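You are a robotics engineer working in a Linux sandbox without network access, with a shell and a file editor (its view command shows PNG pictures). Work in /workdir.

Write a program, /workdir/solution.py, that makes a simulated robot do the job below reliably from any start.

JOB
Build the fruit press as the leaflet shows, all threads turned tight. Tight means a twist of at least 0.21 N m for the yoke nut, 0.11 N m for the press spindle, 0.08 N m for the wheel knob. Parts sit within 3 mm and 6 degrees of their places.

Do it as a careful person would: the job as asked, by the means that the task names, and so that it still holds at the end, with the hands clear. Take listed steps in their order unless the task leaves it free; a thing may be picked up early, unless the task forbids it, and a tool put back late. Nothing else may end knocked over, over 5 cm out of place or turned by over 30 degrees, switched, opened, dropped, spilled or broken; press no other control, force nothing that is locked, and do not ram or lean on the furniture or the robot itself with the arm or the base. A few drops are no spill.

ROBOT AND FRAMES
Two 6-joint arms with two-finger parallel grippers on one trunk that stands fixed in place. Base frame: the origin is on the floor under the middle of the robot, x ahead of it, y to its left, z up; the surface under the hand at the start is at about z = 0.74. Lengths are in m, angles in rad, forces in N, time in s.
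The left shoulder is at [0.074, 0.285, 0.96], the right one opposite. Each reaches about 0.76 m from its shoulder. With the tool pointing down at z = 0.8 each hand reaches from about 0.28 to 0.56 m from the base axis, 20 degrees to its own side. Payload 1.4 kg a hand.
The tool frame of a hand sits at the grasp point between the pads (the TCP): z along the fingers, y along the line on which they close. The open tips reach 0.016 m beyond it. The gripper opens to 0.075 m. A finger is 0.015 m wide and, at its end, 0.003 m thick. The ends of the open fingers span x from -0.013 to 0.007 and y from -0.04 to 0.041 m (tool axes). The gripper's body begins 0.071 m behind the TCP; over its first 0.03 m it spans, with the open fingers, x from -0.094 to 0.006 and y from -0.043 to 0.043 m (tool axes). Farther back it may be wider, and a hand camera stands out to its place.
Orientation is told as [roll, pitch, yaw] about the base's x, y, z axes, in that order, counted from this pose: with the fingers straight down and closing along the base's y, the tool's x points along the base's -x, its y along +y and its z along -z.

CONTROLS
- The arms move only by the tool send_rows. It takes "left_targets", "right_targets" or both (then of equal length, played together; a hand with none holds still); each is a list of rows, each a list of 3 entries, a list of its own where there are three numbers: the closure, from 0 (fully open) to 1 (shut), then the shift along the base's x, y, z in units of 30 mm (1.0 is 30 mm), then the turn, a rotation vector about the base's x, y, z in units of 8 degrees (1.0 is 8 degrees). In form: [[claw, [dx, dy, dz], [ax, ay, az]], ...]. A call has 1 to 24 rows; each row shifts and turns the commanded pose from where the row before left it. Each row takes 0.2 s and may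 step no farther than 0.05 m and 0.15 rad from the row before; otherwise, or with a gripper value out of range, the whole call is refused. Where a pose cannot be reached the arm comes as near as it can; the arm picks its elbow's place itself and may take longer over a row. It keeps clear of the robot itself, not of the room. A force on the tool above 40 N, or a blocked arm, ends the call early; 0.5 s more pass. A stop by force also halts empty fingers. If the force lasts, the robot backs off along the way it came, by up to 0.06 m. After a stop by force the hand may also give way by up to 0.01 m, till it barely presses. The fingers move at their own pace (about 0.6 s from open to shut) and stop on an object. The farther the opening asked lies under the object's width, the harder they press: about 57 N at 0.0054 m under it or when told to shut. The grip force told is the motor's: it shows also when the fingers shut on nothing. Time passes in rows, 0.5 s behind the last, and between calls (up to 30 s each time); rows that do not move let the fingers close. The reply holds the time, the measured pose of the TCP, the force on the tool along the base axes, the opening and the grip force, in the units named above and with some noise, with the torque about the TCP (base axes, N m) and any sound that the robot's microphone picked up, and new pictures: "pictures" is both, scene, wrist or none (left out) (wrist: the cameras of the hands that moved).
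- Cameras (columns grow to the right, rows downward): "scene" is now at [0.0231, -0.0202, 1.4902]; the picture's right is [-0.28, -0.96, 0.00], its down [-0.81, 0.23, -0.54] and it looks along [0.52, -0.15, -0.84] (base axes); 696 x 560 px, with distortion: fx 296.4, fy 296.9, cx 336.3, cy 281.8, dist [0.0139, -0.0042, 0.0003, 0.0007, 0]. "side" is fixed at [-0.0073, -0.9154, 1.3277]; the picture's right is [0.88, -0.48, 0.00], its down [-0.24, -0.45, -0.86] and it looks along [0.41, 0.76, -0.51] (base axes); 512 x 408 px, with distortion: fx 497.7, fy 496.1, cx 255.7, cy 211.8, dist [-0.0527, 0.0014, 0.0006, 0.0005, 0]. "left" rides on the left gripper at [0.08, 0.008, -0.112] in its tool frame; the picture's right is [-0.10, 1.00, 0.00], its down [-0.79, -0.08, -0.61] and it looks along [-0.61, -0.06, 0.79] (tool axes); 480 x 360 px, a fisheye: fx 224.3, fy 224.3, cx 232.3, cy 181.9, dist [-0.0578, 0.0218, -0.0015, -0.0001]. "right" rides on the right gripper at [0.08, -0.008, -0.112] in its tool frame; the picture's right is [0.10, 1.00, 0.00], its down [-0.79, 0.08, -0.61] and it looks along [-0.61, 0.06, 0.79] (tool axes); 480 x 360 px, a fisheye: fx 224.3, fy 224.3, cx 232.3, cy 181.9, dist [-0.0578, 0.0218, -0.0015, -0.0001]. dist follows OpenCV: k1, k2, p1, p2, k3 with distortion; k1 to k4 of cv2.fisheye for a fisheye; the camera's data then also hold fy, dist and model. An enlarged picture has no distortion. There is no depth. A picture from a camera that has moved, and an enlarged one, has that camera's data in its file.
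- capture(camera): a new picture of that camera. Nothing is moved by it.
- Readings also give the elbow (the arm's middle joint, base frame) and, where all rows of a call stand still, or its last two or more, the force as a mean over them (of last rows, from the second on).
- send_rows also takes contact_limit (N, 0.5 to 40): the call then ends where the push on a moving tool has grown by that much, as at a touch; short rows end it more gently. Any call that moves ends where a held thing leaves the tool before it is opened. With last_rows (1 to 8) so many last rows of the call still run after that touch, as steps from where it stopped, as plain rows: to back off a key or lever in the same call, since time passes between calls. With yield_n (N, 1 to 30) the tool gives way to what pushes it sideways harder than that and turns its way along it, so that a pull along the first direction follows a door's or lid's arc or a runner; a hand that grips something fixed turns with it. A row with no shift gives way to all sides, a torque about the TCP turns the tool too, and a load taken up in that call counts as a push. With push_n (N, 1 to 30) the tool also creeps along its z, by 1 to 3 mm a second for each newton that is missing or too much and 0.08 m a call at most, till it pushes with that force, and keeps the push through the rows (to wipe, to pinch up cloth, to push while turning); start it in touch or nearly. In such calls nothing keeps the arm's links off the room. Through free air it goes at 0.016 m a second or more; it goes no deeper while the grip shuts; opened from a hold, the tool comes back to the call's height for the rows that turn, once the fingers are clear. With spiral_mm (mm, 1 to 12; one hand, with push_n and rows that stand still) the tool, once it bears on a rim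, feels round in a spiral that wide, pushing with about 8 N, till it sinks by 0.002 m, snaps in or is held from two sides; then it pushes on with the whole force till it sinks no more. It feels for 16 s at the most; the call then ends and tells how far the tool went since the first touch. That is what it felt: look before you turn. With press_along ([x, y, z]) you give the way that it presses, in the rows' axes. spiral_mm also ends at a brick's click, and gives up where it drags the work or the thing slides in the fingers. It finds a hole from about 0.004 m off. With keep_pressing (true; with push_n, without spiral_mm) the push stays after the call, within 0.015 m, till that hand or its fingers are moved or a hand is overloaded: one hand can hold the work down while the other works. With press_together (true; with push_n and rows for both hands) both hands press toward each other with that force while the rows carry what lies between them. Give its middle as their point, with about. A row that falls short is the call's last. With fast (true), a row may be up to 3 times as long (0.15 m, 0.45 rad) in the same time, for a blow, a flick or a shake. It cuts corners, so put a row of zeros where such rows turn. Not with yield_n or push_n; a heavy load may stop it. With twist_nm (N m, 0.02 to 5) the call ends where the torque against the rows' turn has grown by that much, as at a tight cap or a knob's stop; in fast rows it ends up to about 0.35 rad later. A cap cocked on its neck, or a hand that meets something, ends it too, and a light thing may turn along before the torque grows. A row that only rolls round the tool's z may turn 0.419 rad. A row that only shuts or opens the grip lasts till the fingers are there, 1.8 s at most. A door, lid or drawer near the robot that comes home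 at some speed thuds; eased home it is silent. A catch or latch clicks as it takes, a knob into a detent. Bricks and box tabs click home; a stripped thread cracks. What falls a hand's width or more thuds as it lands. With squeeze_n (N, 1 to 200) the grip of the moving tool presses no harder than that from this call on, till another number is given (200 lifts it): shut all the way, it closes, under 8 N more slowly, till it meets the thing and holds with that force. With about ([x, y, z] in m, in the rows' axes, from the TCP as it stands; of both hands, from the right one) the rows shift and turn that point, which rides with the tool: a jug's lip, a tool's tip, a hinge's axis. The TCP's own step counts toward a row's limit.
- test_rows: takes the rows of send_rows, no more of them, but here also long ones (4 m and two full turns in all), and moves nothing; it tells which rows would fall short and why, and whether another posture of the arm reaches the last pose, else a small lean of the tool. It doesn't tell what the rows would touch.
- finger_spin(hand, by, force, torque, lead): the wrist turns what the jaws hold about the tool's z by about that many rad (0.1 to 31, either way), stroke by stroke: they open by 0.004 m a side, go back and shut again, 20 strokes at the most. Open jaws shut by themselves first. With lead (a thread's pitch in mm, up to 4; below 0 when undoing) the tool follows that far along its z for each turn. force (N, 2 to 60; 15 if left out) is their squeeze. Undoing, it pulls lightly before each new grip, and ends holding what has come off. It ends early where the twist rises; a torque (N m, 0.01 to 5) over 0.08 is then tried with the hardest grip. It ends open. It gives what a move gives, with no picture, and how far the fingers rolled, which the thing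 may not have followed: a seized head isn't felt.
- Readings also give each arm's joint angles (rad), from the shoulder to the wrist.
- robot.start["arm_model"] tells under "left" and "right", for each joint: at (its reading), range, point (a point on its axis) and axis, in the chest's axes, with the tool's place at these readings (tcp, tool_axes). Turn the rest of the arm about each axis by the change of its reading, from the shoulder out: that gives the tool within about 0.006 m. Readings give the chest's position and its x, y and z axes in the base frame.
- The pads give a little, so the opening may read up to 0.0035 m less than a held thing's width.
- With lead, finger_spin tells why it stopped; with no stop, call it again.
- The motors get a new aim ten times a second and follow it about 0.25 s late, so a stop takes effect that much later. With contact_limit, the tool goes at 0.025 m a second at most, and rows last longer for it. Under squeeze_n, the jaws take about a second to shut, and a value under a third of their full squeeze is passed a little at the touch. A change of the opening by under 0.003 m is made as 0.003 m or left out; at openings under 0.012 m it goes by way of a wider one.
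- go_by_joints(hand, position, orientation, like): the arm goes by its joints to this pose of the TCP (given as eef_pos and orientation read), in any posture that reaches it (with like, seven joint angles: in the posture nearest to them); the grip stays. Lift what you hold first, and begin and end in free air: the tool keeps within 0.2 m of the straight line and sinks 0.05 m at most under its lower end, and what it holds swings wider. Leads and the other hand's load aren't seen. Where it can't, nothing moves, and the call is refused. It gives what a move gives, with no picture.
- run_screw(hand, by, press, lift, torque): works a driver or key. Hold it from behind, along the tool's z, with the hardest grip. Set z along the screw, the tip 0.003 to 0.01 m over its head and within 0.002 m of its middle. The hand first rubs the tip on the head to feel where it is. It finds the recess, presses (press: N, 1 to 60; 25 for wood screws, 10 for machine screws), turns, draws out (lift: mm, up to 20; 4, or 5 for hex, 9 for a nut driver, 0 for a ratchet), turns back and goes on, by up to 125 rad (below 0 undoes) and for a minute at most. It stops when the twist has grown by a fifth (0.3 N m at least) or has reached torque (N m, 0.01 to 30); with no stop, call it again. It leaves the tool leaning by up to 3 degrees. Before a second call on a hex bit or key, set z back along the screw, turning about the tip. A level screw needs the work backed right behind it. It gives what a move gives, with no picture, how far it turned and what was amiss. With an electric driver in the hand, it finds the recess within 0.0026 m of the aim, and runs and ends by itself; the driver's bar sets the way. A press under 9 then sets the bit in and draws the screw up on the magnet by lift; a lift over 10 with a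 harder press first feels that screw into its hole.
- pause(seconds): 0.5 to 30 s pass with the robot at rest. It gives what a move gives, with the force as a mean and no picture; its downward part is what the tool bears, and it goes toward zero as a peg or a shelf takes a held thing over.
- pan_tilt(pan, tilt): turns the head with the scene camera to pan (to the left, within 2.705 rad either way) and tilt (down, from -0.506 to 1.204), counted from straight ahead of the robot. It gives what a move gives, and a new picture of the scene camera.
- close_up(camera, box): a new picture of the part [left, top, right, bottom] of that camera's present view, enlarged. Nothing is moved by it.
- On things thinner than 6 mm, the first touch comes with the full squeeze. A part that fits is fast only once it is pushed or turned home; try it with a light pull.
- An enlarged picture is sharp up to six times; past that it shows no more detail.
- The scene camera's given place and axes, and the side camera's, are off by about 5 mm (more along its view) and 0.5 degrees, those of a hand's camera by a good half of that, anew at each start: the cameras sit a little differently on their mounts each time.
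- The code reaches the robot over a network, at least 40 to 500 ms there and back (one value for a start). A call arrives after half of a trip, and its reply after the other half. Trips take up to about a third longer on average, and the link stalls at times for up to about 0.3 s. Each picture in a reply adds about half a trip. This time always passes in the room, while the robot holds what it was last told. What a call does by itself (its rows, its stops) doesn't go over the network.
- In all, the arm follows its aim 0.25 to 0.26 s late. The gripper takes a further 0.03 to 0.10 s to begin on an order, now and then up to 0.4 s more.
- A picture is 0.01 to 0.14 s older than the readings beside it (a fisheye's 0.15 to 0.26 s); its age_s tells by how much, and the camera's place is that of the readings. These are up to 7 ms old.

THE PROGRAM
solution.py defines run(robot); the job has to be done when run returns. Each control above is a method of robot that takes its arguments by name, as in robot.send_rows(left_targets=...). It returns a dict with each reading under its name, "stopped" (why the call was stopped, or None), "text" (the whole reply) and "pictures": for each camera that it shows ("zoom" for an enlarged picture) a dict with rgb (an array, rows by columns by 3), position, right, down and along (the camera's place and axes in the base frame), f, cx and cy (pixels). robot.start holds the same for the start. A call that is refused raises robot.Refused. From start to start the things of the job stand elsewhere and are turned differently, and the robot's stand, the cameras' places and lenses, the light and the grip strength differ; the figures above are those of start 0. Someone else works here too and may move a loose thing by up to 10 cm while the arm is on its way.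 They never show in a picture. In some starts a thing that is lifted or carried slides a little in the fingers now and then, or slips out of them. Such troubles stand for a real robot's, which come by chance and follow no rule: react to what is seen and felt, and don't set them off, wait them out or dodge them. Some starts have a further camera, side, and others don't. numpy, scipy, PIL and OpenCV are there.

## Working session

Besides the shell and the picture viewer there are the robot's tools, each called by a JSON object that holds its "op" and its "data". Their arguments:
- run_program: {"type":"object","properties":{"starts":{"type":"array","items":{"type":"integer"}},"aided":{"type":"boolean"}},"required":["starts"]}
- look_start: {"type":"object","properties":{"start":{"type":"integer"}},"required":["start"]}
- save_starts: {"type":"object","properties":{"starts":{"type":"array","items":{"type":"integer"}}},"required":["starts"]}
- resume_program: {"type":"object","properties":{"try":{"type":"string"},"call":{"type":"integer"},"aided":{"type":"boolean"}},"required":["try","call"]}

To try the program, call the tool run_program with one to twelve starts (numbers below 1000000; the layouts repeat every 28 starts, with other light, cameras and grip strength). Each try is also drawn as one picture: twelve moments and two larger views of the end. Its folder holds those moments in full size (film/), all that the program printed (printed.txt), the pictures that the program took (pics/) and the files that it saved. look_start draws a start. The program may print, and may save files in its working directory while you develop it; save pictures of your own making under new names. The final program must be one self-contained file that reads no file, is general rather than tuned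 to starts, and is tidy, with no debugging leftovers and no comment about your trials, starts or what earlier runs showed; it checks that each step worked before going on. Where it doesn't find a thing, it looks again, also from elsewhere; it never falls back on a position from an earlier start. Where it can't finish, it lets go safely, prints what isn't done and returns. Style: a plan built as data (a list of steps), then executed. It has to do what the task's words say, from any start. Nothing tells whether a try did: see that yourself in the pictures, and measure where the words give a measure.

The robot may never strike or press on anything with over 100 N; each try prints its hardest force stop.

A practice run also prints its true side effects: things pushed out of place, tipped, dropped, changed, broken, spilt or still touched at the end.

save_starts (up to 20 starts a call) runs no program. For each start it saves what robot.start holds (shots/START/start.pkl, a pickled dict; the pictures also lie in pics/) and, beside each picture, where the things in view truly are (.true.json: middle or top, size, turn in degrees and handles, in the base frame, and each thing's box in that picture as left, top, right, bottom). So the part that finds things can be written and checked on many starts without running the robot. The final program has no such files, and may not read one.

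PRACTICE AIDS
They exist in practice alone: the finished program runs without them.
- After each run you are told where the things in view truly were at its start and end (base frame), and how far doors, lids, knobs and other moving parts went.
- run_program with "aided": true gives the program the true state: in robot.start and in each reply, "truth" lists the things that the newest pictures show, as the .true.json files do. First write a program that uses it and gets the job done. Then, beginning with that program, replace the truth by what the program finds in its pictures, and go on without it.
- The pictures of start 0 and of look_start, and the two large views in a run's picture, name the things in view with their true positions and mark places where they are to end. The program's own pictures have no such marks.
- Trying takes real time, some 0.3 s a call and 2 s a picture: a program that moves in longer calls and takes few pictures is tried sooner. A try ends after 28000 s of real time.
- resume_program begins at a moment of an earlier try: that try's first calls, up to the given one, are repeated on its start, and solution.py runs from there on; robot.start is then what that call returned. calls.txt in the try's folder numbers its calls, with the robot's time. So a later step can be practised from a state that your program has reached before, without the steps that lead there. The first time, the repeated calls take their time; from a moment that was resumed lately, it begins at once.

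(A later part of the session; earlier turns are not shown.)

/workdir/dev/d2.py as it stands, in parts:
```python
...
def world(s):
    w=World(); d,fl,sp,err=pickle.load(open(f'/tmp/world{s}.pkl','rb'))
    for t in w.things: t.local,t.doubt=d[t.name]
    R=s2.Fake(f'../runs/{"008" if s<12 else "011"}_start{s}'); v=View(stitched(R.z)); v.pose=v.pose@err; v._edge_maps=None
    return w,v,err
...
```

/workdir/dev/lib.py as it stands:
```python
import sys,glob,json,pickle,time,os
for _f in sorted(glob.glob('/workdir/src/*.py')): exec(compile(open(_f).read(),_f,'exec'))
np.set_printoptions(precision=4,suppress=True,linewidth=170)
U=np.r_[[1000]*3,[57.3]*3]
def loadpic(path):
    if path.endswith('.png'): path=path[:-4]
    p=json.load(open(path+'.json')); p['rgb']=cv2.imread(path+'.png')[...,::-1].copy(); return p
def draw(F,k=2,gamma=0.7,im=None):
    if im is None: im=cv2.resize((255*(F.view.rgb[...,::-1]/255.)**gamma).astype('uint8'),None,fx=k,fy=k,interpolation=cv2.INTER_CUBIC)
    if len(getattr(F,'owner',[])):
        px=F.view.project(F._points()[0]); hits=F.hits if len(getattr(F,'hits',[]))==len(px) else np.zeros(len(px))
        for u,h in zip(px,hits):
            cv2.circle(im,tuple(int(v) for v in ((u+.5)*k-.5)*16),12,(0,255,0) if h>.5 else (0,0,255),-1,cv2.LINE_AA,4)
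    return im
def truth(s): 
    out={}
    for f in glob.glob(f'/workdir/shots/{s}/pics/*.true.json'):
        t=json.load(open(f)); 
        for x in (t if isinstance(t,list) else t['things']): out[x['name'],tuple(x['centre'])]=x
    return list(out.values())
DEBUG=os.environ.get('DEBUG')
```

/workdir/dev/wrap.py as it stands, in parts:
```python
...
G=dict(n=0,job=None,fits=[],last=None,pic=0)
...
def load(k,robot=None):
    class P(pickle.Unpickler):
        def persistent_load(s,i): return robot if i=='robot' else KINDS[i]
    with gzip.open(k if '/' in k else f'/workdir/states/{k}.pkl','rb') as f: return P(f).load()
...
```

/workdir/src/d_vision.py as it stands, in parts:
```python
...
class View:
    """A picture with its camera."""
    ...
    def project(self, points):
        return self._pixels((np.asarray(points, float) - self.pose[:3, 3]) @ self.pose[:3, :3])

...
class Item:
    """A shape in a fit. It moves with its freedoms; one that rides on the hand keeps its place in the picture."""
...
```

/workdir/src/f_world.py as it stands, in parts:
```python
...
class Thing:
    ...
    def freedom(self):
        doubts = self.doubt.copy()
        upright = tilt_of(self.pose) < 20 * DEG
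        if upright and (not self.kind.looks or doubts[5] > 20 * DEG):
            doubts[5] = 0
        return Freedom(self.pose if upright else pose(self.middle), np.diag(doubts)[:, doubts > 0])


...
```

{"op": "run_program", "data": {"starts": [0,2,3,4], "aided": true}}

```text
start 0: the program ran to its end; ended at 275 s after 156 calls; force stops 0; side effects: fp stave4 on the floor; picture: runs/029_start0/film.png
truly, at the start (base frame, m): press base middle [0.521, -0.126, 0.826], turned -106.0 degrees; sieve base middle [0.468, 0.095, 0.749], turned 91.0 degrees; beech stave middle [0.324, -0.293, 0.786], turned -19.0 degrees; beech stave middle [0.306, -0.345, 0.786], turned -19.0 degrees; beech stave middle [0.289, -0.397, 0.786], turned -19.0 degrees; beech stave middle [0.271, -0.449, 0.786], turned -19.0 degrees; beech stave middle [0.254, -0.501, 0.786], turned -19.0 degrees; beech stave middle [0.377, -0.311, 0.786], turned -19.0 degrees; beech stave middle [0.359, -0.363, 0.786], turned -19.0 degrees; beech stave middle [0.342, -0.415, 0.786], turned -19.0 degrees; beech stave middle [0.324, -0.467, 0.786], turned -19.0 degrees; beech stave middle [0.307, -0.519, 0.786], turned -19.0 degrees; top hoop middle [0.692, 0.064, 0.747], turned -122.0 degrees; press block middle [0.55, -0.335, 0.782], turned -47.0 degrees; thrust cap middle [0.349, -0.192, 0.748], turned -121.0 degrees; press yoke middle [0.438, -0.398, 0.752], turned -99.0 degrees
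truly, at the end (base frame, m): press base middle [0.521, -0.126, 0.826], turned -106.0 degrees; sieve base middle [0.468, 0.1, 0.749], turned 92.0 degrees; beech stave middle [0.328, -0.228, 0.752], turned 20.0 degrees; beech stave middle [0.307, -0.345, 0.786], turned -19.0 degrees; beech stave middle [0.287, -0.396, 0.786], turned -19.0 degrees; beech stave middle [0.272, -0.449, 0.786], turned -19.0 degrees; beech stave middle [0.037, -0.358, 0.004], turned -157.0 degrees; beech stave middle [0.347, -0.282, 0.768], turned -110.0 degrees; beech stave middle [0.36, -0.363, 0.786], turned -19.0 degrees; beech stave middle [0.318, -0.408, 0.788], turned -19.0 degrees; beech stave middle [0.325, -0.467, 0.786], turned -19.0 degrees; beech stave middle [0.307, -0.519, 0.786], turned -19.0 degrees; top hoop middle [0.692, 0.064, 0.747], turned -122.0 degrees; press block middle [0.55, -0.335, 0.782], turned -47.0 degrees; thrust cap middle [0.362, -0.187, 0.748], turned -121.0 degrees; press yoke middle [0.438, -0.398, 0.752], turned -99.0 degrees

start 2: the program ran to its end; ended at 243 s after 164 calls; force stops 0; side effects: none; picture: runs/029_start2/film.png
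truly, at the start (base frame, m): press base middle [0.446, -0.197, 0.826], turned -91.0 degrees; sieve base middle [0.41, 0.061, 0.749], turned -99.0 degrees; beech stave middle [0.225, -0.325, 0.786], turned -19.0 degrees; beech stave middle [0.207, -0.377, 0.786], turned -19.0 degrees; beech stave middle [0.189, -0.429, 0.786], turned -19.0 degrees; beech stave middle [0.171, -0.481, 0.786], turned -19.0 degrees; beech stave middle [0.153, -0.533, 0.786], turned -19.0 degrees; beech stave middle [0.277, -0.343, 0.786], turned -19.0 degrees; beech stave middle [0.26, -0.395, 0.786], turned -19.0 degrees; beech stave middle [0.242, -0.447, 0.786], turned -19.0 degrees; beech stave middle [0.224, -0.499, 0.786], turned -19.0 degrees; beech stave middle [0.206, -0.551, 0.786], turned -19.0 degrees; top hoop middle [0.598, 0.056, 0.747], turned 101.0 degrees; press block middle [0.489, -0.438, 0.782], turned -177.0 degrees; thrust cap middle [0.255, -0.255, 0.748], turned -90.0 degrees; press yoke middle [0.321, -0.468, 0.752], turned -97.0 degrees
truly, at the end (base frame, m): press base middle [0.446, -0.197, 0.826], turned -91.0 degrees; sieve base middle [0.41, 0.061, 0.749], turned -99.0 degrees; beech stave middle [0.223, -0.323, 0.786], turned -19.0 degrees; beech stave middle [0.207, -0.377, 0.786], turned -19.0 degrees; beech stave middle [0.189, -0.428, 0.786], turned -17.0 degrees; beech stave middle [0.171, -0.481, 0.786], turned -19.0 degrees; beech stave middle [0.171, -0.453, 0.768], turned -18.0 degrees; beech stave middle [0.254, -0.334, 0.788], turned -19.0 degrees; beech stave middle [0.26, -0.395, 0.786], turned -19.0 degrees; beech stave middle [0.217, -0.489, 0.776], turned -31.0 degrees; beech stave middle [0.224, -0.499, 0.786], turned -20.0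 degrees; beech stave middle [0.206, -0.551, 0.786], turned -19.0 degrees; top hoop middle [0.598, 0.056, 0.747], turned 101.0 degrees; press block middle [0.523, -0.454, 0.782], turned -171.0 degrees; thrust cap middle [0.255, -0.255, 0.748], turned -90.0 degrees; press yoke middle [0.321, -0.468, 0.752], turned -97.0 degrees

start 3: the program ran to its end; ended at 307 s after 174 calls; force stops 0; side effects: none; picture: runs/029_start3/film.png
truly, at the start (base frame, m): press base middle [0.52, -0.077, 0.826], turned -108.0 degrees; sieve base middle [0.502, 0.156, 0.749], turned -109.0 degrees; beech stave middle [0.323, -0.235, 0.786], turned -17.0 degrees; beech stave middle [0.307, -0.288, 0.786], turned -17.0 degrees; beech stave middle [0.291, -0.341, 0.786], turned -17.0 degrees; beech stave middle [0.275, -0.393, 0.786], turned -17.0 degrees; beech stave middle [0.259, -0.446, 0.786], turned -17.0 degrees; beech stave middle [0.376, -0.252, 0.786], turned -17.0 degrees; beech stave middle [0.36, -0.304, 0.786], turned -17.0 degrees; beech stave middle [0.344, -0.357, 0.786], turned -17.0 degrees; beech stave middle [0.328, -0.41, 0.786], turned -17.0 degrees; beech stave middle [0.313, -0.462, 0.786], turned -17.0 degrees; top hoop middle [0.753, 0.199, 0.747], turned -138.0 degrees; press block middle [0.579, -0.389, 0.782], turned 125.0 degrees; thrust cap middle [0.341, -0.133, 0.748], turned -67.0 degrees; press yoke middle [0.425, -0.323, 0.752], turned -106.0 degrees
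truly, at the end (base frame, m): press base middle [0.52, -0.077, 0.826], turned -108.0 degrees; sieve base middle [0.502, 0.156, 0.749], turned -109.0 degrees; beech stave middle [0.339, -0.186, 0.757], turned -19.0 degrees; beech stave middle [0.32, -0.244, 0.774], turned -16.0 degrees; beech stave middle [0.292, -0.341, 0.786], turned -17.0 degrees; beech stave middle [0.275, -0.394, 0.786], turned -17.0 degrees; beech stave middle [0.34, -0.298, 0.768], turned 9.0 degrees; beech stave middle [0.365, -0.203, 0.77], turned 23.0 degrees; beech stave middle [0.36, -0.304, 0.786], turned -17.0 degrees; beech stave middle [0.333, -0.397, 0.774], turned -17.0 degrees; beech stave middle [0.316, -0.452, 0.773], turned -17.0 degrees; beech stave middle [0.297, -0.516, 0.756], turned -17.0 degrees; top hoop middle [0.753, 0.199, 0.747], turned -138.0 degrees; press block middle [0.579, -0.389, 0.782], turned 125.0 degrees; thrust cap middle [0.341, -0.133, 0.748], turned -67.0 degrees; press yoke middle [0.423, -0.32, 0.752], turned -107.0 degrees

start 4: the program ran to its end; ended at 222 s after 145 calls; force stops 0; side effects: none; picture: runs/029_start4/film.png
truly, at the start (base frame, m): press base middle [0.532, -0.061, 0.826], turned -89.0 degrees; sieve base middle [0.529, 0.166, 0.749], turned -152.0 degrees; beech stave middle [0.325, -0.225, 0.786], turned -19.0 degrees; beech stave middle [0.307, -0.277, 0.786], turned -19.0 degrees; beech stave middle [0.289, -0.329, 0.786], turned -19.0 degrees; beech stave middle [0.271, -0.381, 0.786], turned -19.0 degrees; beech stave middle [0.253, -0.433, 0.786], turned -19.0 degrees; beech stave middle [0.378, -0.243, 0.786], turned -19.0 degrees; beech stave middle [0.36, -0.295, 0.786], turned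 -19.0 degrees; beech stave middle [0.342, -0.347, 0.786], turned -19.0 degrees; beech stave middle [0.324, -0.399, 0.786], turned -19.0 degrees; beech stave middle [0.306, -0.451, 0.786], turned -19.0 degrees; top hoop middle [0.716, 0.146, 0.747], turned 106.0 degrees; press block middle [0.601, -0.389, 0.782], turned 121.0 degrees; thrust cap middle [0.561, -0.485, 0.748], turned -174.0 degrees; press yoke middle [0.416, -0.298, 0.752], turned -96.0 degrees
truly, at the end (base frame, m): press base middle [0.532, -0.061, 0.826], turned -89.0 degrees; sieve base middle [0.529, 0.166, 0.749], turned -152.0 degrees; beech stave middle [0.341, -0.178, 0.764], turned -19.0 degrees; beech stave middle [0.321, -0.236, 0.774], turned -19.0 degrees; beech stave middle [0.302, -0.29, 0.774], turned -19.0 degrees; beech stave middle [0.284, -0.342, 0.775], turned -19.0 degrees; beech stave middle [0.213, -0.36, 0.744], turned -133.0 degrees; beech stave middle [0.38, -0.244, 0.786], turned -19.0 degrees; beech stave middle [0.36, -0.295, 0.786], turned -19.0 degrees; beech stave middle [0.366, -0.231, 0.799], turned -19.0 degrees; beech stave middle [0.324, -0.399, 0.786], turned -19.0 degrees; beech stave middle [0.306, -0.451, 0.786], turned -19.0 degrees; top hoop middle [0.716, 0.146, 0.747], turned 106.0 degrees; press block middle [0.601, -0.389, 0.782], turned 121.0 degrees; thrust cap middle [0.555, -0.488, 0.748], turned 176.0 degrees; press yoke middle [0.416, -0.298, 0.752], turned -96.0 degrees
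```

```bash
cd /workdir; for s in 0 2 3 4; do echo == $s; grep -E "NOTE|FOUND|MISSING|Error|Failed|TEXT" runs/029_start$s/log.txt | cut -c1-130; done; grep -m3 TRUTH runs/029_start0/log.txt | cut -c1-400
```

```text
== 0
[22] NOTE drop stave 1 after 9
[24] TEXT None heard: thud, thud
[25] NOTE dropped stave 1 from (284 -380 153)
[25] NOTE mishap dropped
[27] MISSING ['stave 1']
[35] FOUND stave 1 (515 -452 765) tilt 73 None
[35] NOTE still missing []
[44] NOTE drop stave 8 after 7
[46] TEXT None heard: thud
[47] NOTE dropped stave 8 from (356 -326 152)
[47] NOTE mishap dropped
[49] MISSING ['stave 8']
[57] FOUND stave 8 (318 -404 789) tilt 51 None
[57] NOTE still missing []
[66] NOTE drop stave 5 after 6
[68] NOTE dropped stave 5 from (330 -287 153)
[68] NOTE mishap dropped
[70] MISSING ['stave 5']
[78] FOUND stave 5 (331 -223 751) tilt 88 None
[78] NOTE still missing []
[87] NOTE drop stave 10 after 4
[89] NOTE dropped stave 10 from (383 -305 136)
[89] NOTE mishap dropped
[91] MISSING ['stave 10']
[99] FOUND stave 10 (350 -277 768) tilt 90 None
[99] NOTE still missing []
[113] NOTE drop thrust cap after 4
[115] NOTE dropped thrust cap from (357 -185 105)
[115] NOTE mishap dropped
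[117] MISSING ['thrust cap']
[125] FOUND thrust cap (364 -182 748) tilt 0 None
[125] NOTE still missing []
[140] NOTE drop sieve after 2
[142] NOTE dropped sieve from (472 105 66)
[142] NOTE mishap dropped
[144] MISSING ['sieve']
[153] FOUND sieve (470 107 749) tilt 0 None
[153] NOTE still missing []
== 2
[23] NOTE drop stave 1 after 9
[26] NOTE dropped stave 1 from (188 -412 152)
[26] NOTE mishap dropped
[28] MISSING ['stave 1']
[38] FOUND stave 1 (161 -448 767) tilt 90 None
[38] NOTE still missing []
[47] NOTE drop stave 8 after 4
[49] NOTE dropped stave 8 from (234 -446 136)
[49] NOTE mishap dropped
[51] MISSING ['stave 8']
[61] FOUND stave 8 (210 -475 787) tilt 71 None
[61] NOTE still missing []
[71] NOTE drop stave 5 after 2
[73] NOTE dropped stave 5 from (222 -318 100)
[73] NOTE mishap dropped
[75] MISSING ['stave 5']
[83] FOUND stave 5 (216 -320 786) tilt 0 rack
[83] NOTE still missing []
[92] NOTE drop stave 10 after 4
[94] NOTE dropped stave 10 from (274 -340 135)
[94] NOTE mishap dropped
[96] MISSING ['stave 10']
[106] FOUND stave 10 (242 -326 790) tilt 54 None
[106] NOTE still missing []
[117] TEXT None left hand out of reach, approached as far as the arm can: row 7 (row 7: the arm would meet the robot's body; short
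[125] NOTE drop first nut after 5
[127] NOTE dropped first nut from (392 179 121)
[127] NOTE mishap dropped
[129] MISSING ['first nut']
[137] FOUND first nut (393 180 748) tilt 0 None
[137] NOTE still missing []
[148] NOTE drop press block after 9
[150] TEXT None heard: thud
[151] NOTE dropped press block from (448 -351 232)
[151] NOTE mishap dropped
[153] MISSING ['press block']
[161] FOUND press block (514 -450 782) tilt 0 None
[161] NOTE still missing []
== 3
[25] NOTE drop stave 1 after 9
[28] NOTE dropped stave 1 from (287 -326 154)
[28] NOTE mishap dropped
[30] MISSING ['stave 1']
[38] FOUND stave 1 (345 -297 767) tilt 90 None
[38] NOTE still missing []
[47] NOTE drop stave 8 after 2
[49] NOTE dropped stave 8 from (351 -357 101)
[49] NOTE mishap dropped
[51] MISSING ['stave 8']
[59] FOUND stave 8 (346 -185 752) tilt 88 None
[59] NOTE still missing []
[69] NOTE mishap the stave 5 is not where it was
[69] MISSING ['rack']
[78] NOTE still missing []
[87] NOTE drop stave 10 after 3
[89] NOTE dropped stave 10 from (382 -250 118)
[89] NOTE mishap dropped
[91] MISSING ['stave 10']
[99] FOUND stave 10 (374 -199 755) tilt 74 None
[99] NOTE still missing []
[108] NOTE drop knob after 4
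[110] NOTE dropped knob from (554 -242 104)
[110] NOTE mishap dropped
[112] MISSING ['knob']
[120] FOUND knob (556 -242 747) tilt 0 None
[120] NOTE still missing []
[130] NOTE drop yoke after 3
[132] NOTE dropped yoke from (433 -321 86)
[132] NOTE mishap dropped
[134] MISSING ['yoke']
[142] FOUND yoke (427 -318 752) tilt 0 None
[142] NOTE still missing []
[158] NOTE drop hand wheel after 9
[160] TEXT None heard: thud
[161] NOTE dropped hand wheel from (521 240 119)
[161] NOTE mishap dropped
[163] MISSING ['hand wheel']
[171] FOUND hand wheel (533 283 746) tilt 0 None
[171] NOTE still missing []
== 4
[24] NOTE drop stave 1 after 8
[27] NOTE dropped stave 1 from (277 -318 153)
[27] NOTE mishap dropped
[29] MISSING ['stave 1']
[37] FOUND stave 1 (209 -361 743) tilt 91 None
[37] NOTE still missing []
[47] NOTE drop stave 8 after 10
[49] TEXT None heard: thud
[50] NOTE dropped stave 8 from (345 -224 128)
[50] NOTE mishap dropped
[52] MISSING ['stave 8']
[60] FOUND stave 8 (341 -181 752) tilt 97 None
[60] NOTE still missing []
[70] NOTE mishap the stave 5 is not where it was
[70] MISSING ['rack']
[79] NOTE still missing []
[97] NOTE mishap the left arm does not reach that far
[106] NOTE drop first nut after 9
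[108] TEXT None heard: thud
[109] NOTE dropped first nut from (305 -76 120)
[109] NOTE mishap dropped
[111] MISSING ['first nut']
[119] FOUND first nut (332 -55 748) tilt 0 None
[119] NOTE still missing []
[130] NOTE drop thrust cap after 6
[132] NOTE dropped thrust cap from (560 -487 125)
[132] NOTE mishap dropped
[134] MISSING ['thrust cap']
[142] FOUND thrust cap (552 -487 748) tilt 0 None
[142] NOTE still missing []
[36] TRUTH {'name': 'press yoke', 'centre': [0.438, -0.398, 0.752], 'size': [0.214, 0.026, 0.024], 'yaw': -99.0, 'tilt': 0, 'foot_top_z': [0.74, 0.764]}
[36] TRUTH {'name': 'press block', 'centre': [0.55, -0.335, 0.782], 'size': [0.081, 0.081, 0.084], 'yaw': -47.0, 'tilt': 0, 'foot_top_z': [0.74, 0.824]}
[36] TRUTH {'name': 'beech stave', 'centre': [0.342, -0.415, 0.786], 'size': [0.008, 0.024, 0.076], 'yaw': -19.0, 'tilt': 0, 'foot_top_z': [0.748, 0.824]}
```

View /workdir/runs/029_start3/film.png

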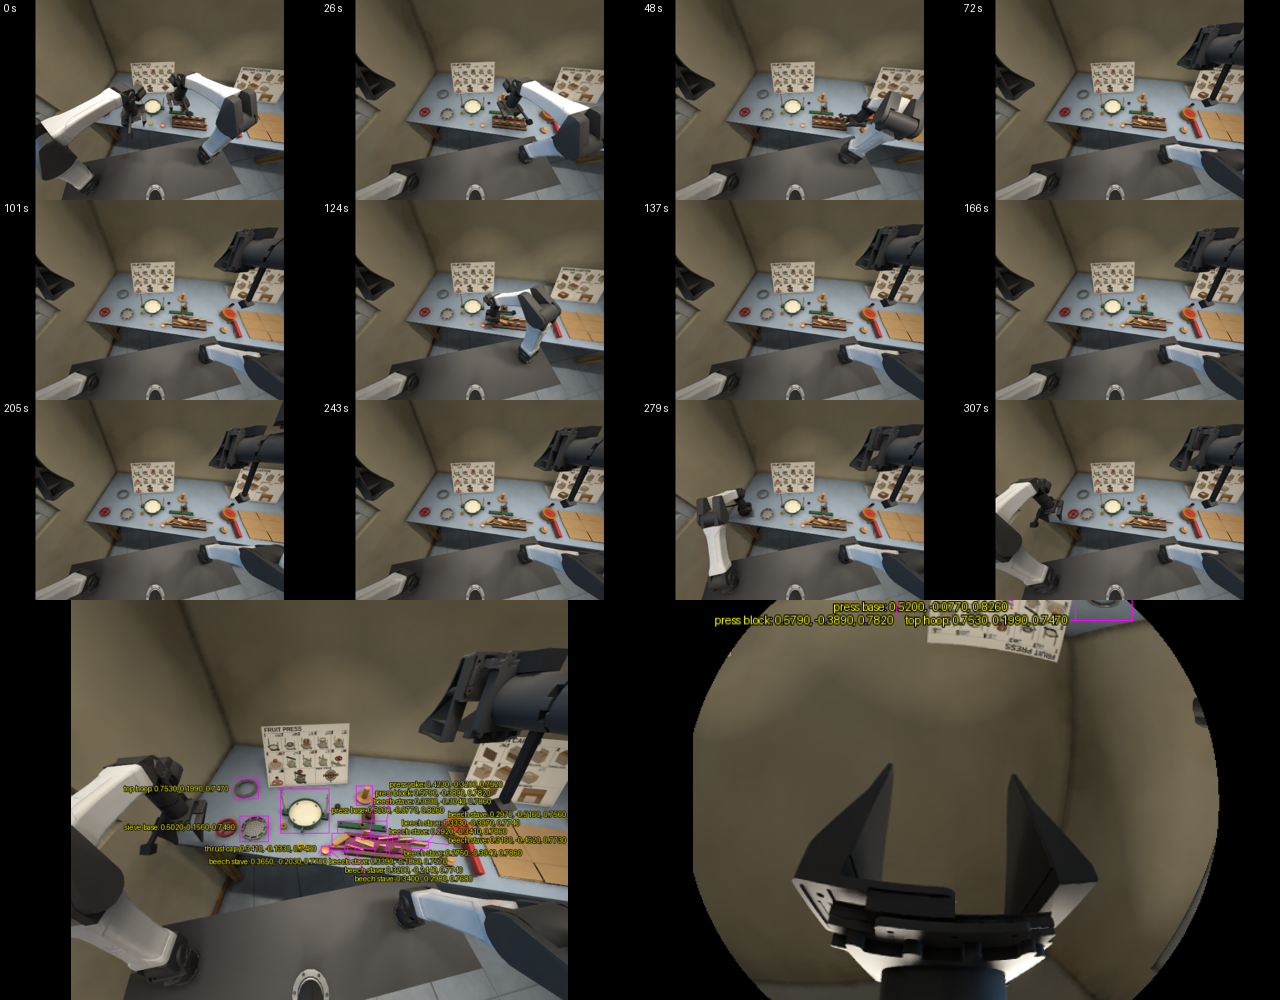

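```bash
cd /workdir/dev; export OMP_NUM_THREADS=1 OPENBLAS_NUM_THREADS=1; ls ../runs/029_start*/finds | tr '\n' ' '; cat > fd.py <<'E'
from wrap import *
def getfind(s,n,run='029'):
    job,_,(v,scr)=load(f'/workdir/runs/{run}_start{s}/finds/{n:04d}.pkl'); v['rgb']=cv2.imdecode(v['rgb'],1); view=View(v); G['job']=job
    screens=[Item(PALM if p else FINGERS[(-1,1)[k-1]],T,rides=True) for k,(p,T) in enumerate(scr)]
    return job,view,screens
def crop_at(view,im,p,half,k=1):
    u=view.project(p).astype(int)*k; half=np.array(half)*k; im=np.pad(im,((600,600),(600,600),(0,0))); u+=600
    return im[u[1]-half[1]:u[1]+half[1],u[0]-half[0]:u[0]+half[0]]
if __name__=='__main__':
    rows=[]
    for s in (0,2,3,4):
        ns=[int(f[-8:-4]) for f in sorted(glob.glob(f'/workdir/runs/029_start{s}/finds/*'))]; row=[]
        for n in ns:
            job,v,scr=getfind(s,n)
            if scr or len(row)>=4: continue
            row.append(crop_at(v,v.rgb[...,::-1],job.world.rack.middle,(230,130)))
        rows.append(np.hstack(row))
    cv2.imwrite('../v/a.jpg',np.vstack(rows))
E
python3 fd.py
```

```text
../runs/029_start0/finds: 0035.pkl 0038.pkl 0057.pkl 0060.pkl 0078.pkl 0081.pkl 0099.pkl 0102.pkl 0125.pkl 0128.pkl 0153.pkl 0156.pkl  ../runs/029_start2/finds: 0036.pkl 0038.pkl 0041.pkl 0059.pkl 0061.pkl 0064.pkl 0083.pkl 0086.pkl 0104.pkl 0106.pkl 0109.pkl 0137.pkl 0140.pkl 0161.pkl 0164.pkl  ../runs/029_start3/finds: 0038.pkl 0041.pkl 0059.pkl 0062.pkl 0078.pkl 0081.pkl 0099.pkl 0102.pkl 0120.pkl 0123.pkl 0142.pkl 0145.pkl 0171.pkl 0174.pkl  ../runs/029_start4/finds: 0037.pkl 0040.pkl 0060.pkl 0063.pkl 0079.pkl 0082.pkl 0100.pkl 0119.pkl 0122.pkl 0142.pkl 0145.pkl 
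```

View /workdir/v/a.jpg

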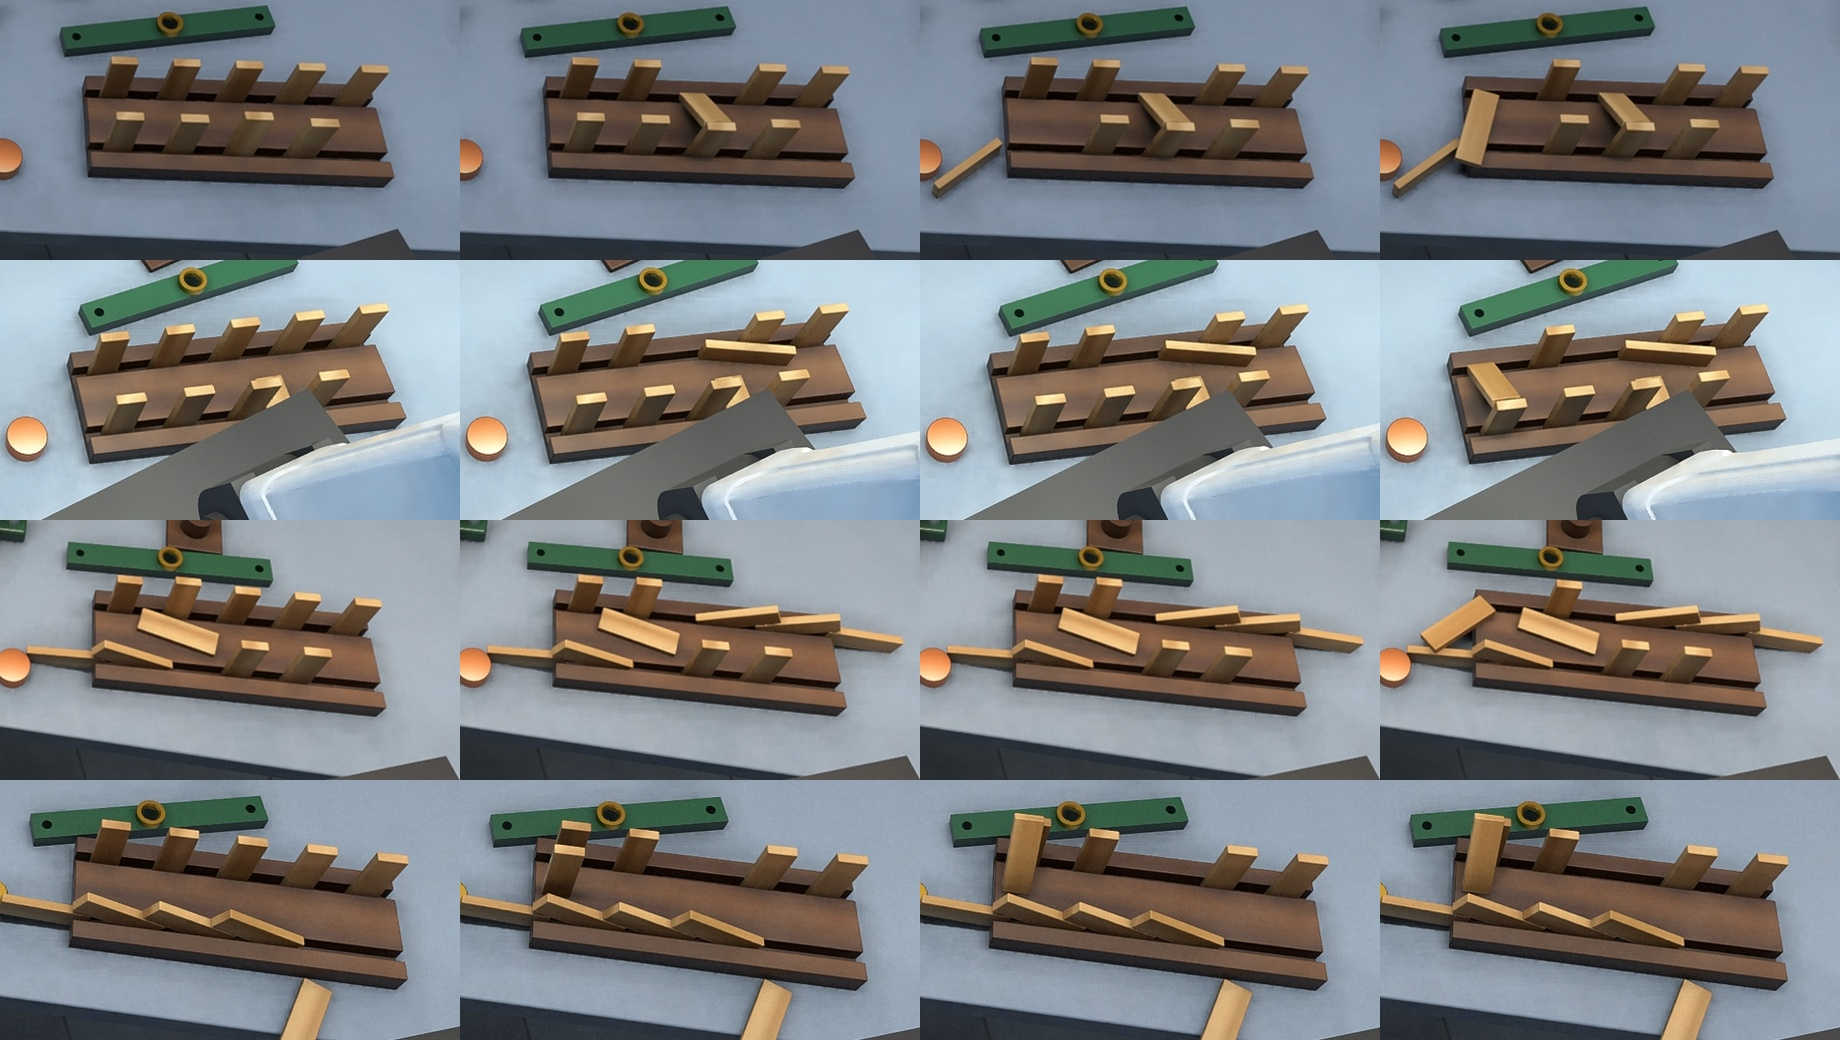

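```bash
cd /workdir; sed -n '/^\[110\]/,/^\[119\]/p' runs/029_start2/log.txt | grep -v TRUTH | cut -c1-420; echo; sed -n '/^\[83\]/,/^\[98\]/p' runs/029_start4/log.txt | grep -v TRUTH| cut -c1-220;  sed -n '/^\[103\]/,/^\[107\]/p' runs/029_start0/log.txt | grep -v TRUTH| cut -c1-220
```

```text
[110]  r rows13 z135 lag (-1.1 -0.6 2.0) (-0.2 0.3 -0.3) F (-1 1 0) M (0.00 0.03 0.02) w42.0
[111]  LOOK r corr (-1.7 0.9 0.8) (0.2 0.3 -0.2) yoke:261/83/81 base:215/67/59 rack:144/86/74 holder:141/71/62 0.2s
[112]  LOOK r corr (-0.3 0.4 -1.9) (0.2 0.1 0.1) holder:422/82/80(-0.1 0.1 0.0) spindle:267/32/31(-0.1 0.1 0.0) yoke:695/80/77 block:171/83/76 0.2s
[113]  LOOK r corr (0.1 0.0 -0.2) (0.0 -0.0 0.0) holder:422/82/80(0.0 0.0 0.0) spindle:283/62/57(-0.0 0.0 -0.0) yoke:679/80/77 block:170/83/76 0.2s
[114]  r rows13 z552 lag (-4.7 -3.2 7.4) (0.4 -1.4 0.0) F (-0 -2 -3) M (0.02 -0.05 -0.02) w42.0
[115]  l rows10 z262 lag (-2.3 -0.1 1.2) (-0.3 -0.0 0.1) F (0 -2 2) M (0.01 0.01 -0.03) w70.0
[116]  LOOK l corr (-3.2 8.4 -1.1) (1.8 1.2 -0.7) sieve:385/63/60 wheel:168/62/57 base:150/74/63 rack:51/54/52 0.3s
[117] TEXT None left hand out of reach, approached as far as the arm can: row 7 (row 7: the arm would meet the robot's body; short by 0.03 m and 0.07 rad)
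[117]  l rows9 z262 lag (20.0 21.9 0.1) (2.5 1.5 -4.3) F (0 2 -1) M (-0.04 0.07 0.00) w70.0
[118]  LOOK l corr (0.8 4.6 -1.3) (0.7 0.3 0.2) sieve:355/60/54 base:207/57/52 hoop:112/64/59 block:68/69/63 0.2s
[119]  l rows14 z214 lag (0.3 5.5 2.3) (-0.1 -0.8 -1.0) F (-0 1 0) M (0.03 -0.02 0.05) w70.0

[83]  r rows12 z112 lag (-1.6 1.1 -2.8) (-0.0 -0.0 -0.3) F (1 -0 -0) M (0.04 0.01 -0.02) w28.1
[84]  LOOK r corr (0.0 -0.2 0.5) (-0.1 0.0 0.1) rack:298/62/26 yoke:204/85/84 base:157/63/51 holder:148/86/79 0.3s
[85]  LOOK r corr (0.1 -0.2 -0.4) (-0.1 -0.0 -0.1) rack:509/63/12(-0.2 0.1 0.0) 10:262/35/35(0.1 -0.1 0.0) yoke:538/89/87 5:225/9/3 0.3s
[86]  LOOK r corr (-0.0 -0.0 -0.1) (-0.0 -0.0 0.0) rack:506/63/14(-0.6 0.6 0.0) 10:241/64/14(0.7 -7.1 -0.0) yoke:538/89/88 4:223/0/0 0.3s
[87]  r rows2 z130 lag (1.1 0.2 4.0) (0.0 -0.4 0.1) F (1 1 -0) M (-0.01 -0.01 -0.05) w28.1
[88]  r rows14 z567 lag (-5.3 2.2 8.7) (0.2 -1.3 0.0) F (-1 -0 -4) M (-0.01 -0.01 0.00) w28.1
[89]  l rows10 z263 lag (-0.3 0.8 2.2) (-0.1 -0.7 0.2) F (-0 -1 1) M (0.00 0.03 -0.04) w69.9
[90]  LOOK l corr (-0.6 6.0 0.8) (1.2 -0.9 -0.0) sieve:346/57/53 base:198/74/62 rack:155/68/42 wheel:144/59/56 0.3s
[91]  l rows9 z260 lag (-1.3 0.8 -0.8) (-0.4 0.5 -0.1) F (1 -1 1) M (0.04 0.01 -0.03) w69.9
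[92]  LOOK l corr (-5.3 0.4 -1.5) (0.8 -0.7 0.2) sieve:202/50/48 base:199/73/69 rack:108/65/46 hoop:96/58/54 0.3s
[93]  l rows15 z261 lag (-0.2 2.2 -0.8) (0.1 0.6 0.9) F (1 0 1) M (0.00 0.02 0.04) w69.9
[94]  LOOK l corr (-1.6 -0.8 2.3) (-0.3 -0.7 0.6) sieve:474/61/57 base:254/73/70 wheel:211/76/71 hoop:126/79/65 0.2s
[95]  l rows15 z34 lag (-2.1 0.1 -7.8) (0.3 0.9 -0.4) F (-2 0 1) M (-0.04 0.01 -0.04) w33.1
[96]  LOOK l corr (-2.2 3.1 -9.4) (-0.1 0.9 -0.2) hoop:396/81/71 wheel:179/65/58 0.1s
[97]  LOOK l corr (-0.0 -0.0 0.1) (0.1 -0.0 -0.0) hoop:788/83/76(0.3 0.2 0.0) 0.1s
[97] NOTE mishap the left arm does not reach that far
[97] STATE recover ac5a68709e8f call 95 t 149.0
[103]  r rows13 z128 lag (-2.7 0.0 -5.0) (0.2 0.5 0.2) F (-1 1 -0) M (0.07 0.06 0.00) w41.6
[104]  LOOK r corr (-0.3 2.4 -0.1) (0.5 0.2 0.1) block:173/93/91 spindle:142/40/34 yoke:135/88/80 holder:96/70/52 0.1s
[105]  LOOK r corr (-0.2 -0.3 -0.7) (0.1 0.1 -0.1) holder:290/82/75(0.1 0.2 0.0) spindle:283/36/30(0.1 0.2 0.0) yoke:198/85/84 1:165/30/26 0.1s
[106]  LOOK r corr (0.0 -0.1 -0.2) (0.0 -0.0 0.0) holder:288/82/75(-0.1 0.1 0.0) spindle:287/63/60(-0.1 0.0 -0.0) yoke:198/86/85 1:164/30/25 0.1s
[107]  r rows2 z138 lag (2.5 -1.1 4.0) (-0.2 -0.4 -0.1) F (-4 2 -0) M (0.01 -0.05 0.02) w41.6
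```

```bash
cd /workdir/dev; export OMP_NUM_THREADS=1 OPENBLAS_NUM_THREADS=1; cat > tmpq.py <<'E'
from fd import *
for s in (0,2,3,4):
    for f in sorted(glob.glob(f'/workdir/runs/029_start{s}/finds/*'))[:6]:
        n=int(f[-8:-4]); job,v,scr=getfind(s,n); w=job.world
        if scr: continue
        w.fit(v,freedom(v.pose,2,.2))
        print(s,n,' '.join(f"{t.name.split()[-1]}{'' if t.support else '*'}:{ms(t.sighting)}" for t in [w.rack]+w.staves if t.sighting))
E
python3 tmpq.py
```

```text
0 35 rack*:784/85/52 2:110/68/62 3:110/31/23 4:110/71/65 5:110/70/64 6:74/63/56 7:109/75/70 8:109/74/69 9:109/74/71 10:109/67/62
0 57 rack*:808/82/51 1*:76/69/61 2:110/70/63 3:110/21/14 4:110/68/60 5:110/73/67 6:74/67/61 7:109/75/70 9:109/73/69 10:109/67/62
0 78 rack*:795/84/56 1*:77/69/61 2:110/68/61 3:110/20/8 4:110/69/64 6:74/66/60 7:109/75/70 8*:98/88/73 9:109/68/62 10:109/61/55
2 36 rack*:454/77/43 2:4/83/82 3:8/66/63 4:88/84/80 5:111/76/72 6:108/73/69 7:110/77/72 8:110/77/73 9:110/75/70 10:110/73/67
2 59 rack*:480/73/43 1*:2/57/57 2:4/76/75 3:8/70/68 4:88/85/82 5:111/76/73 6:108/68/62 7:110/53/44 9:110/75/71 10:110/71/65
3 38 rack*:527/84/53 2:74/79/75 3:75/68/62 4:75/5/1 5:110/5/0 6:74/73/68 7:74/75/70 8:75/71/67 9:75/30/25 10:75/60/55
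3 59 rack*:534/82/51 1*:70/89/78 2:74/75/70 3:75/72/68 4:75/9/2 5:110/3/0 6:74/4/2 7:74/6/2 9:72/29/10 10:75/57/51
3 78 rack*:520/83/56 1*:55/92/85 2:74/77/71 3:75/73/68 4:75/9/2 5:110/6/1 6:74/5/2 7:74/4/2 8*:70/72/33 9:72/32/14 10:75/58/51
4 37 rack*:789/84/49 2:110/4/1 3:110/4/1 4:110/3/2 5:110/4/2 6:109/71/65 7:109/71/65 8:109/74/69 9:109/75/69 10:109/67/62
4 60 rack*:813/83/50 1*:77/89/88 2:110/4/0 3:110/4/4 4:110/5/2 5:110/6/3 6:109/69/63 7:109/76/71 9:109/71/65 10:109/61/54
4 79 rack*:794/84/52 1*:77/92/91 2:110/5/0 3:110/4/3 4:110/3/1 5:103/5/3 6:109/69/62 7:109/78/74 8*:108/75/31 9:109/62/56 10:109/40/40
```

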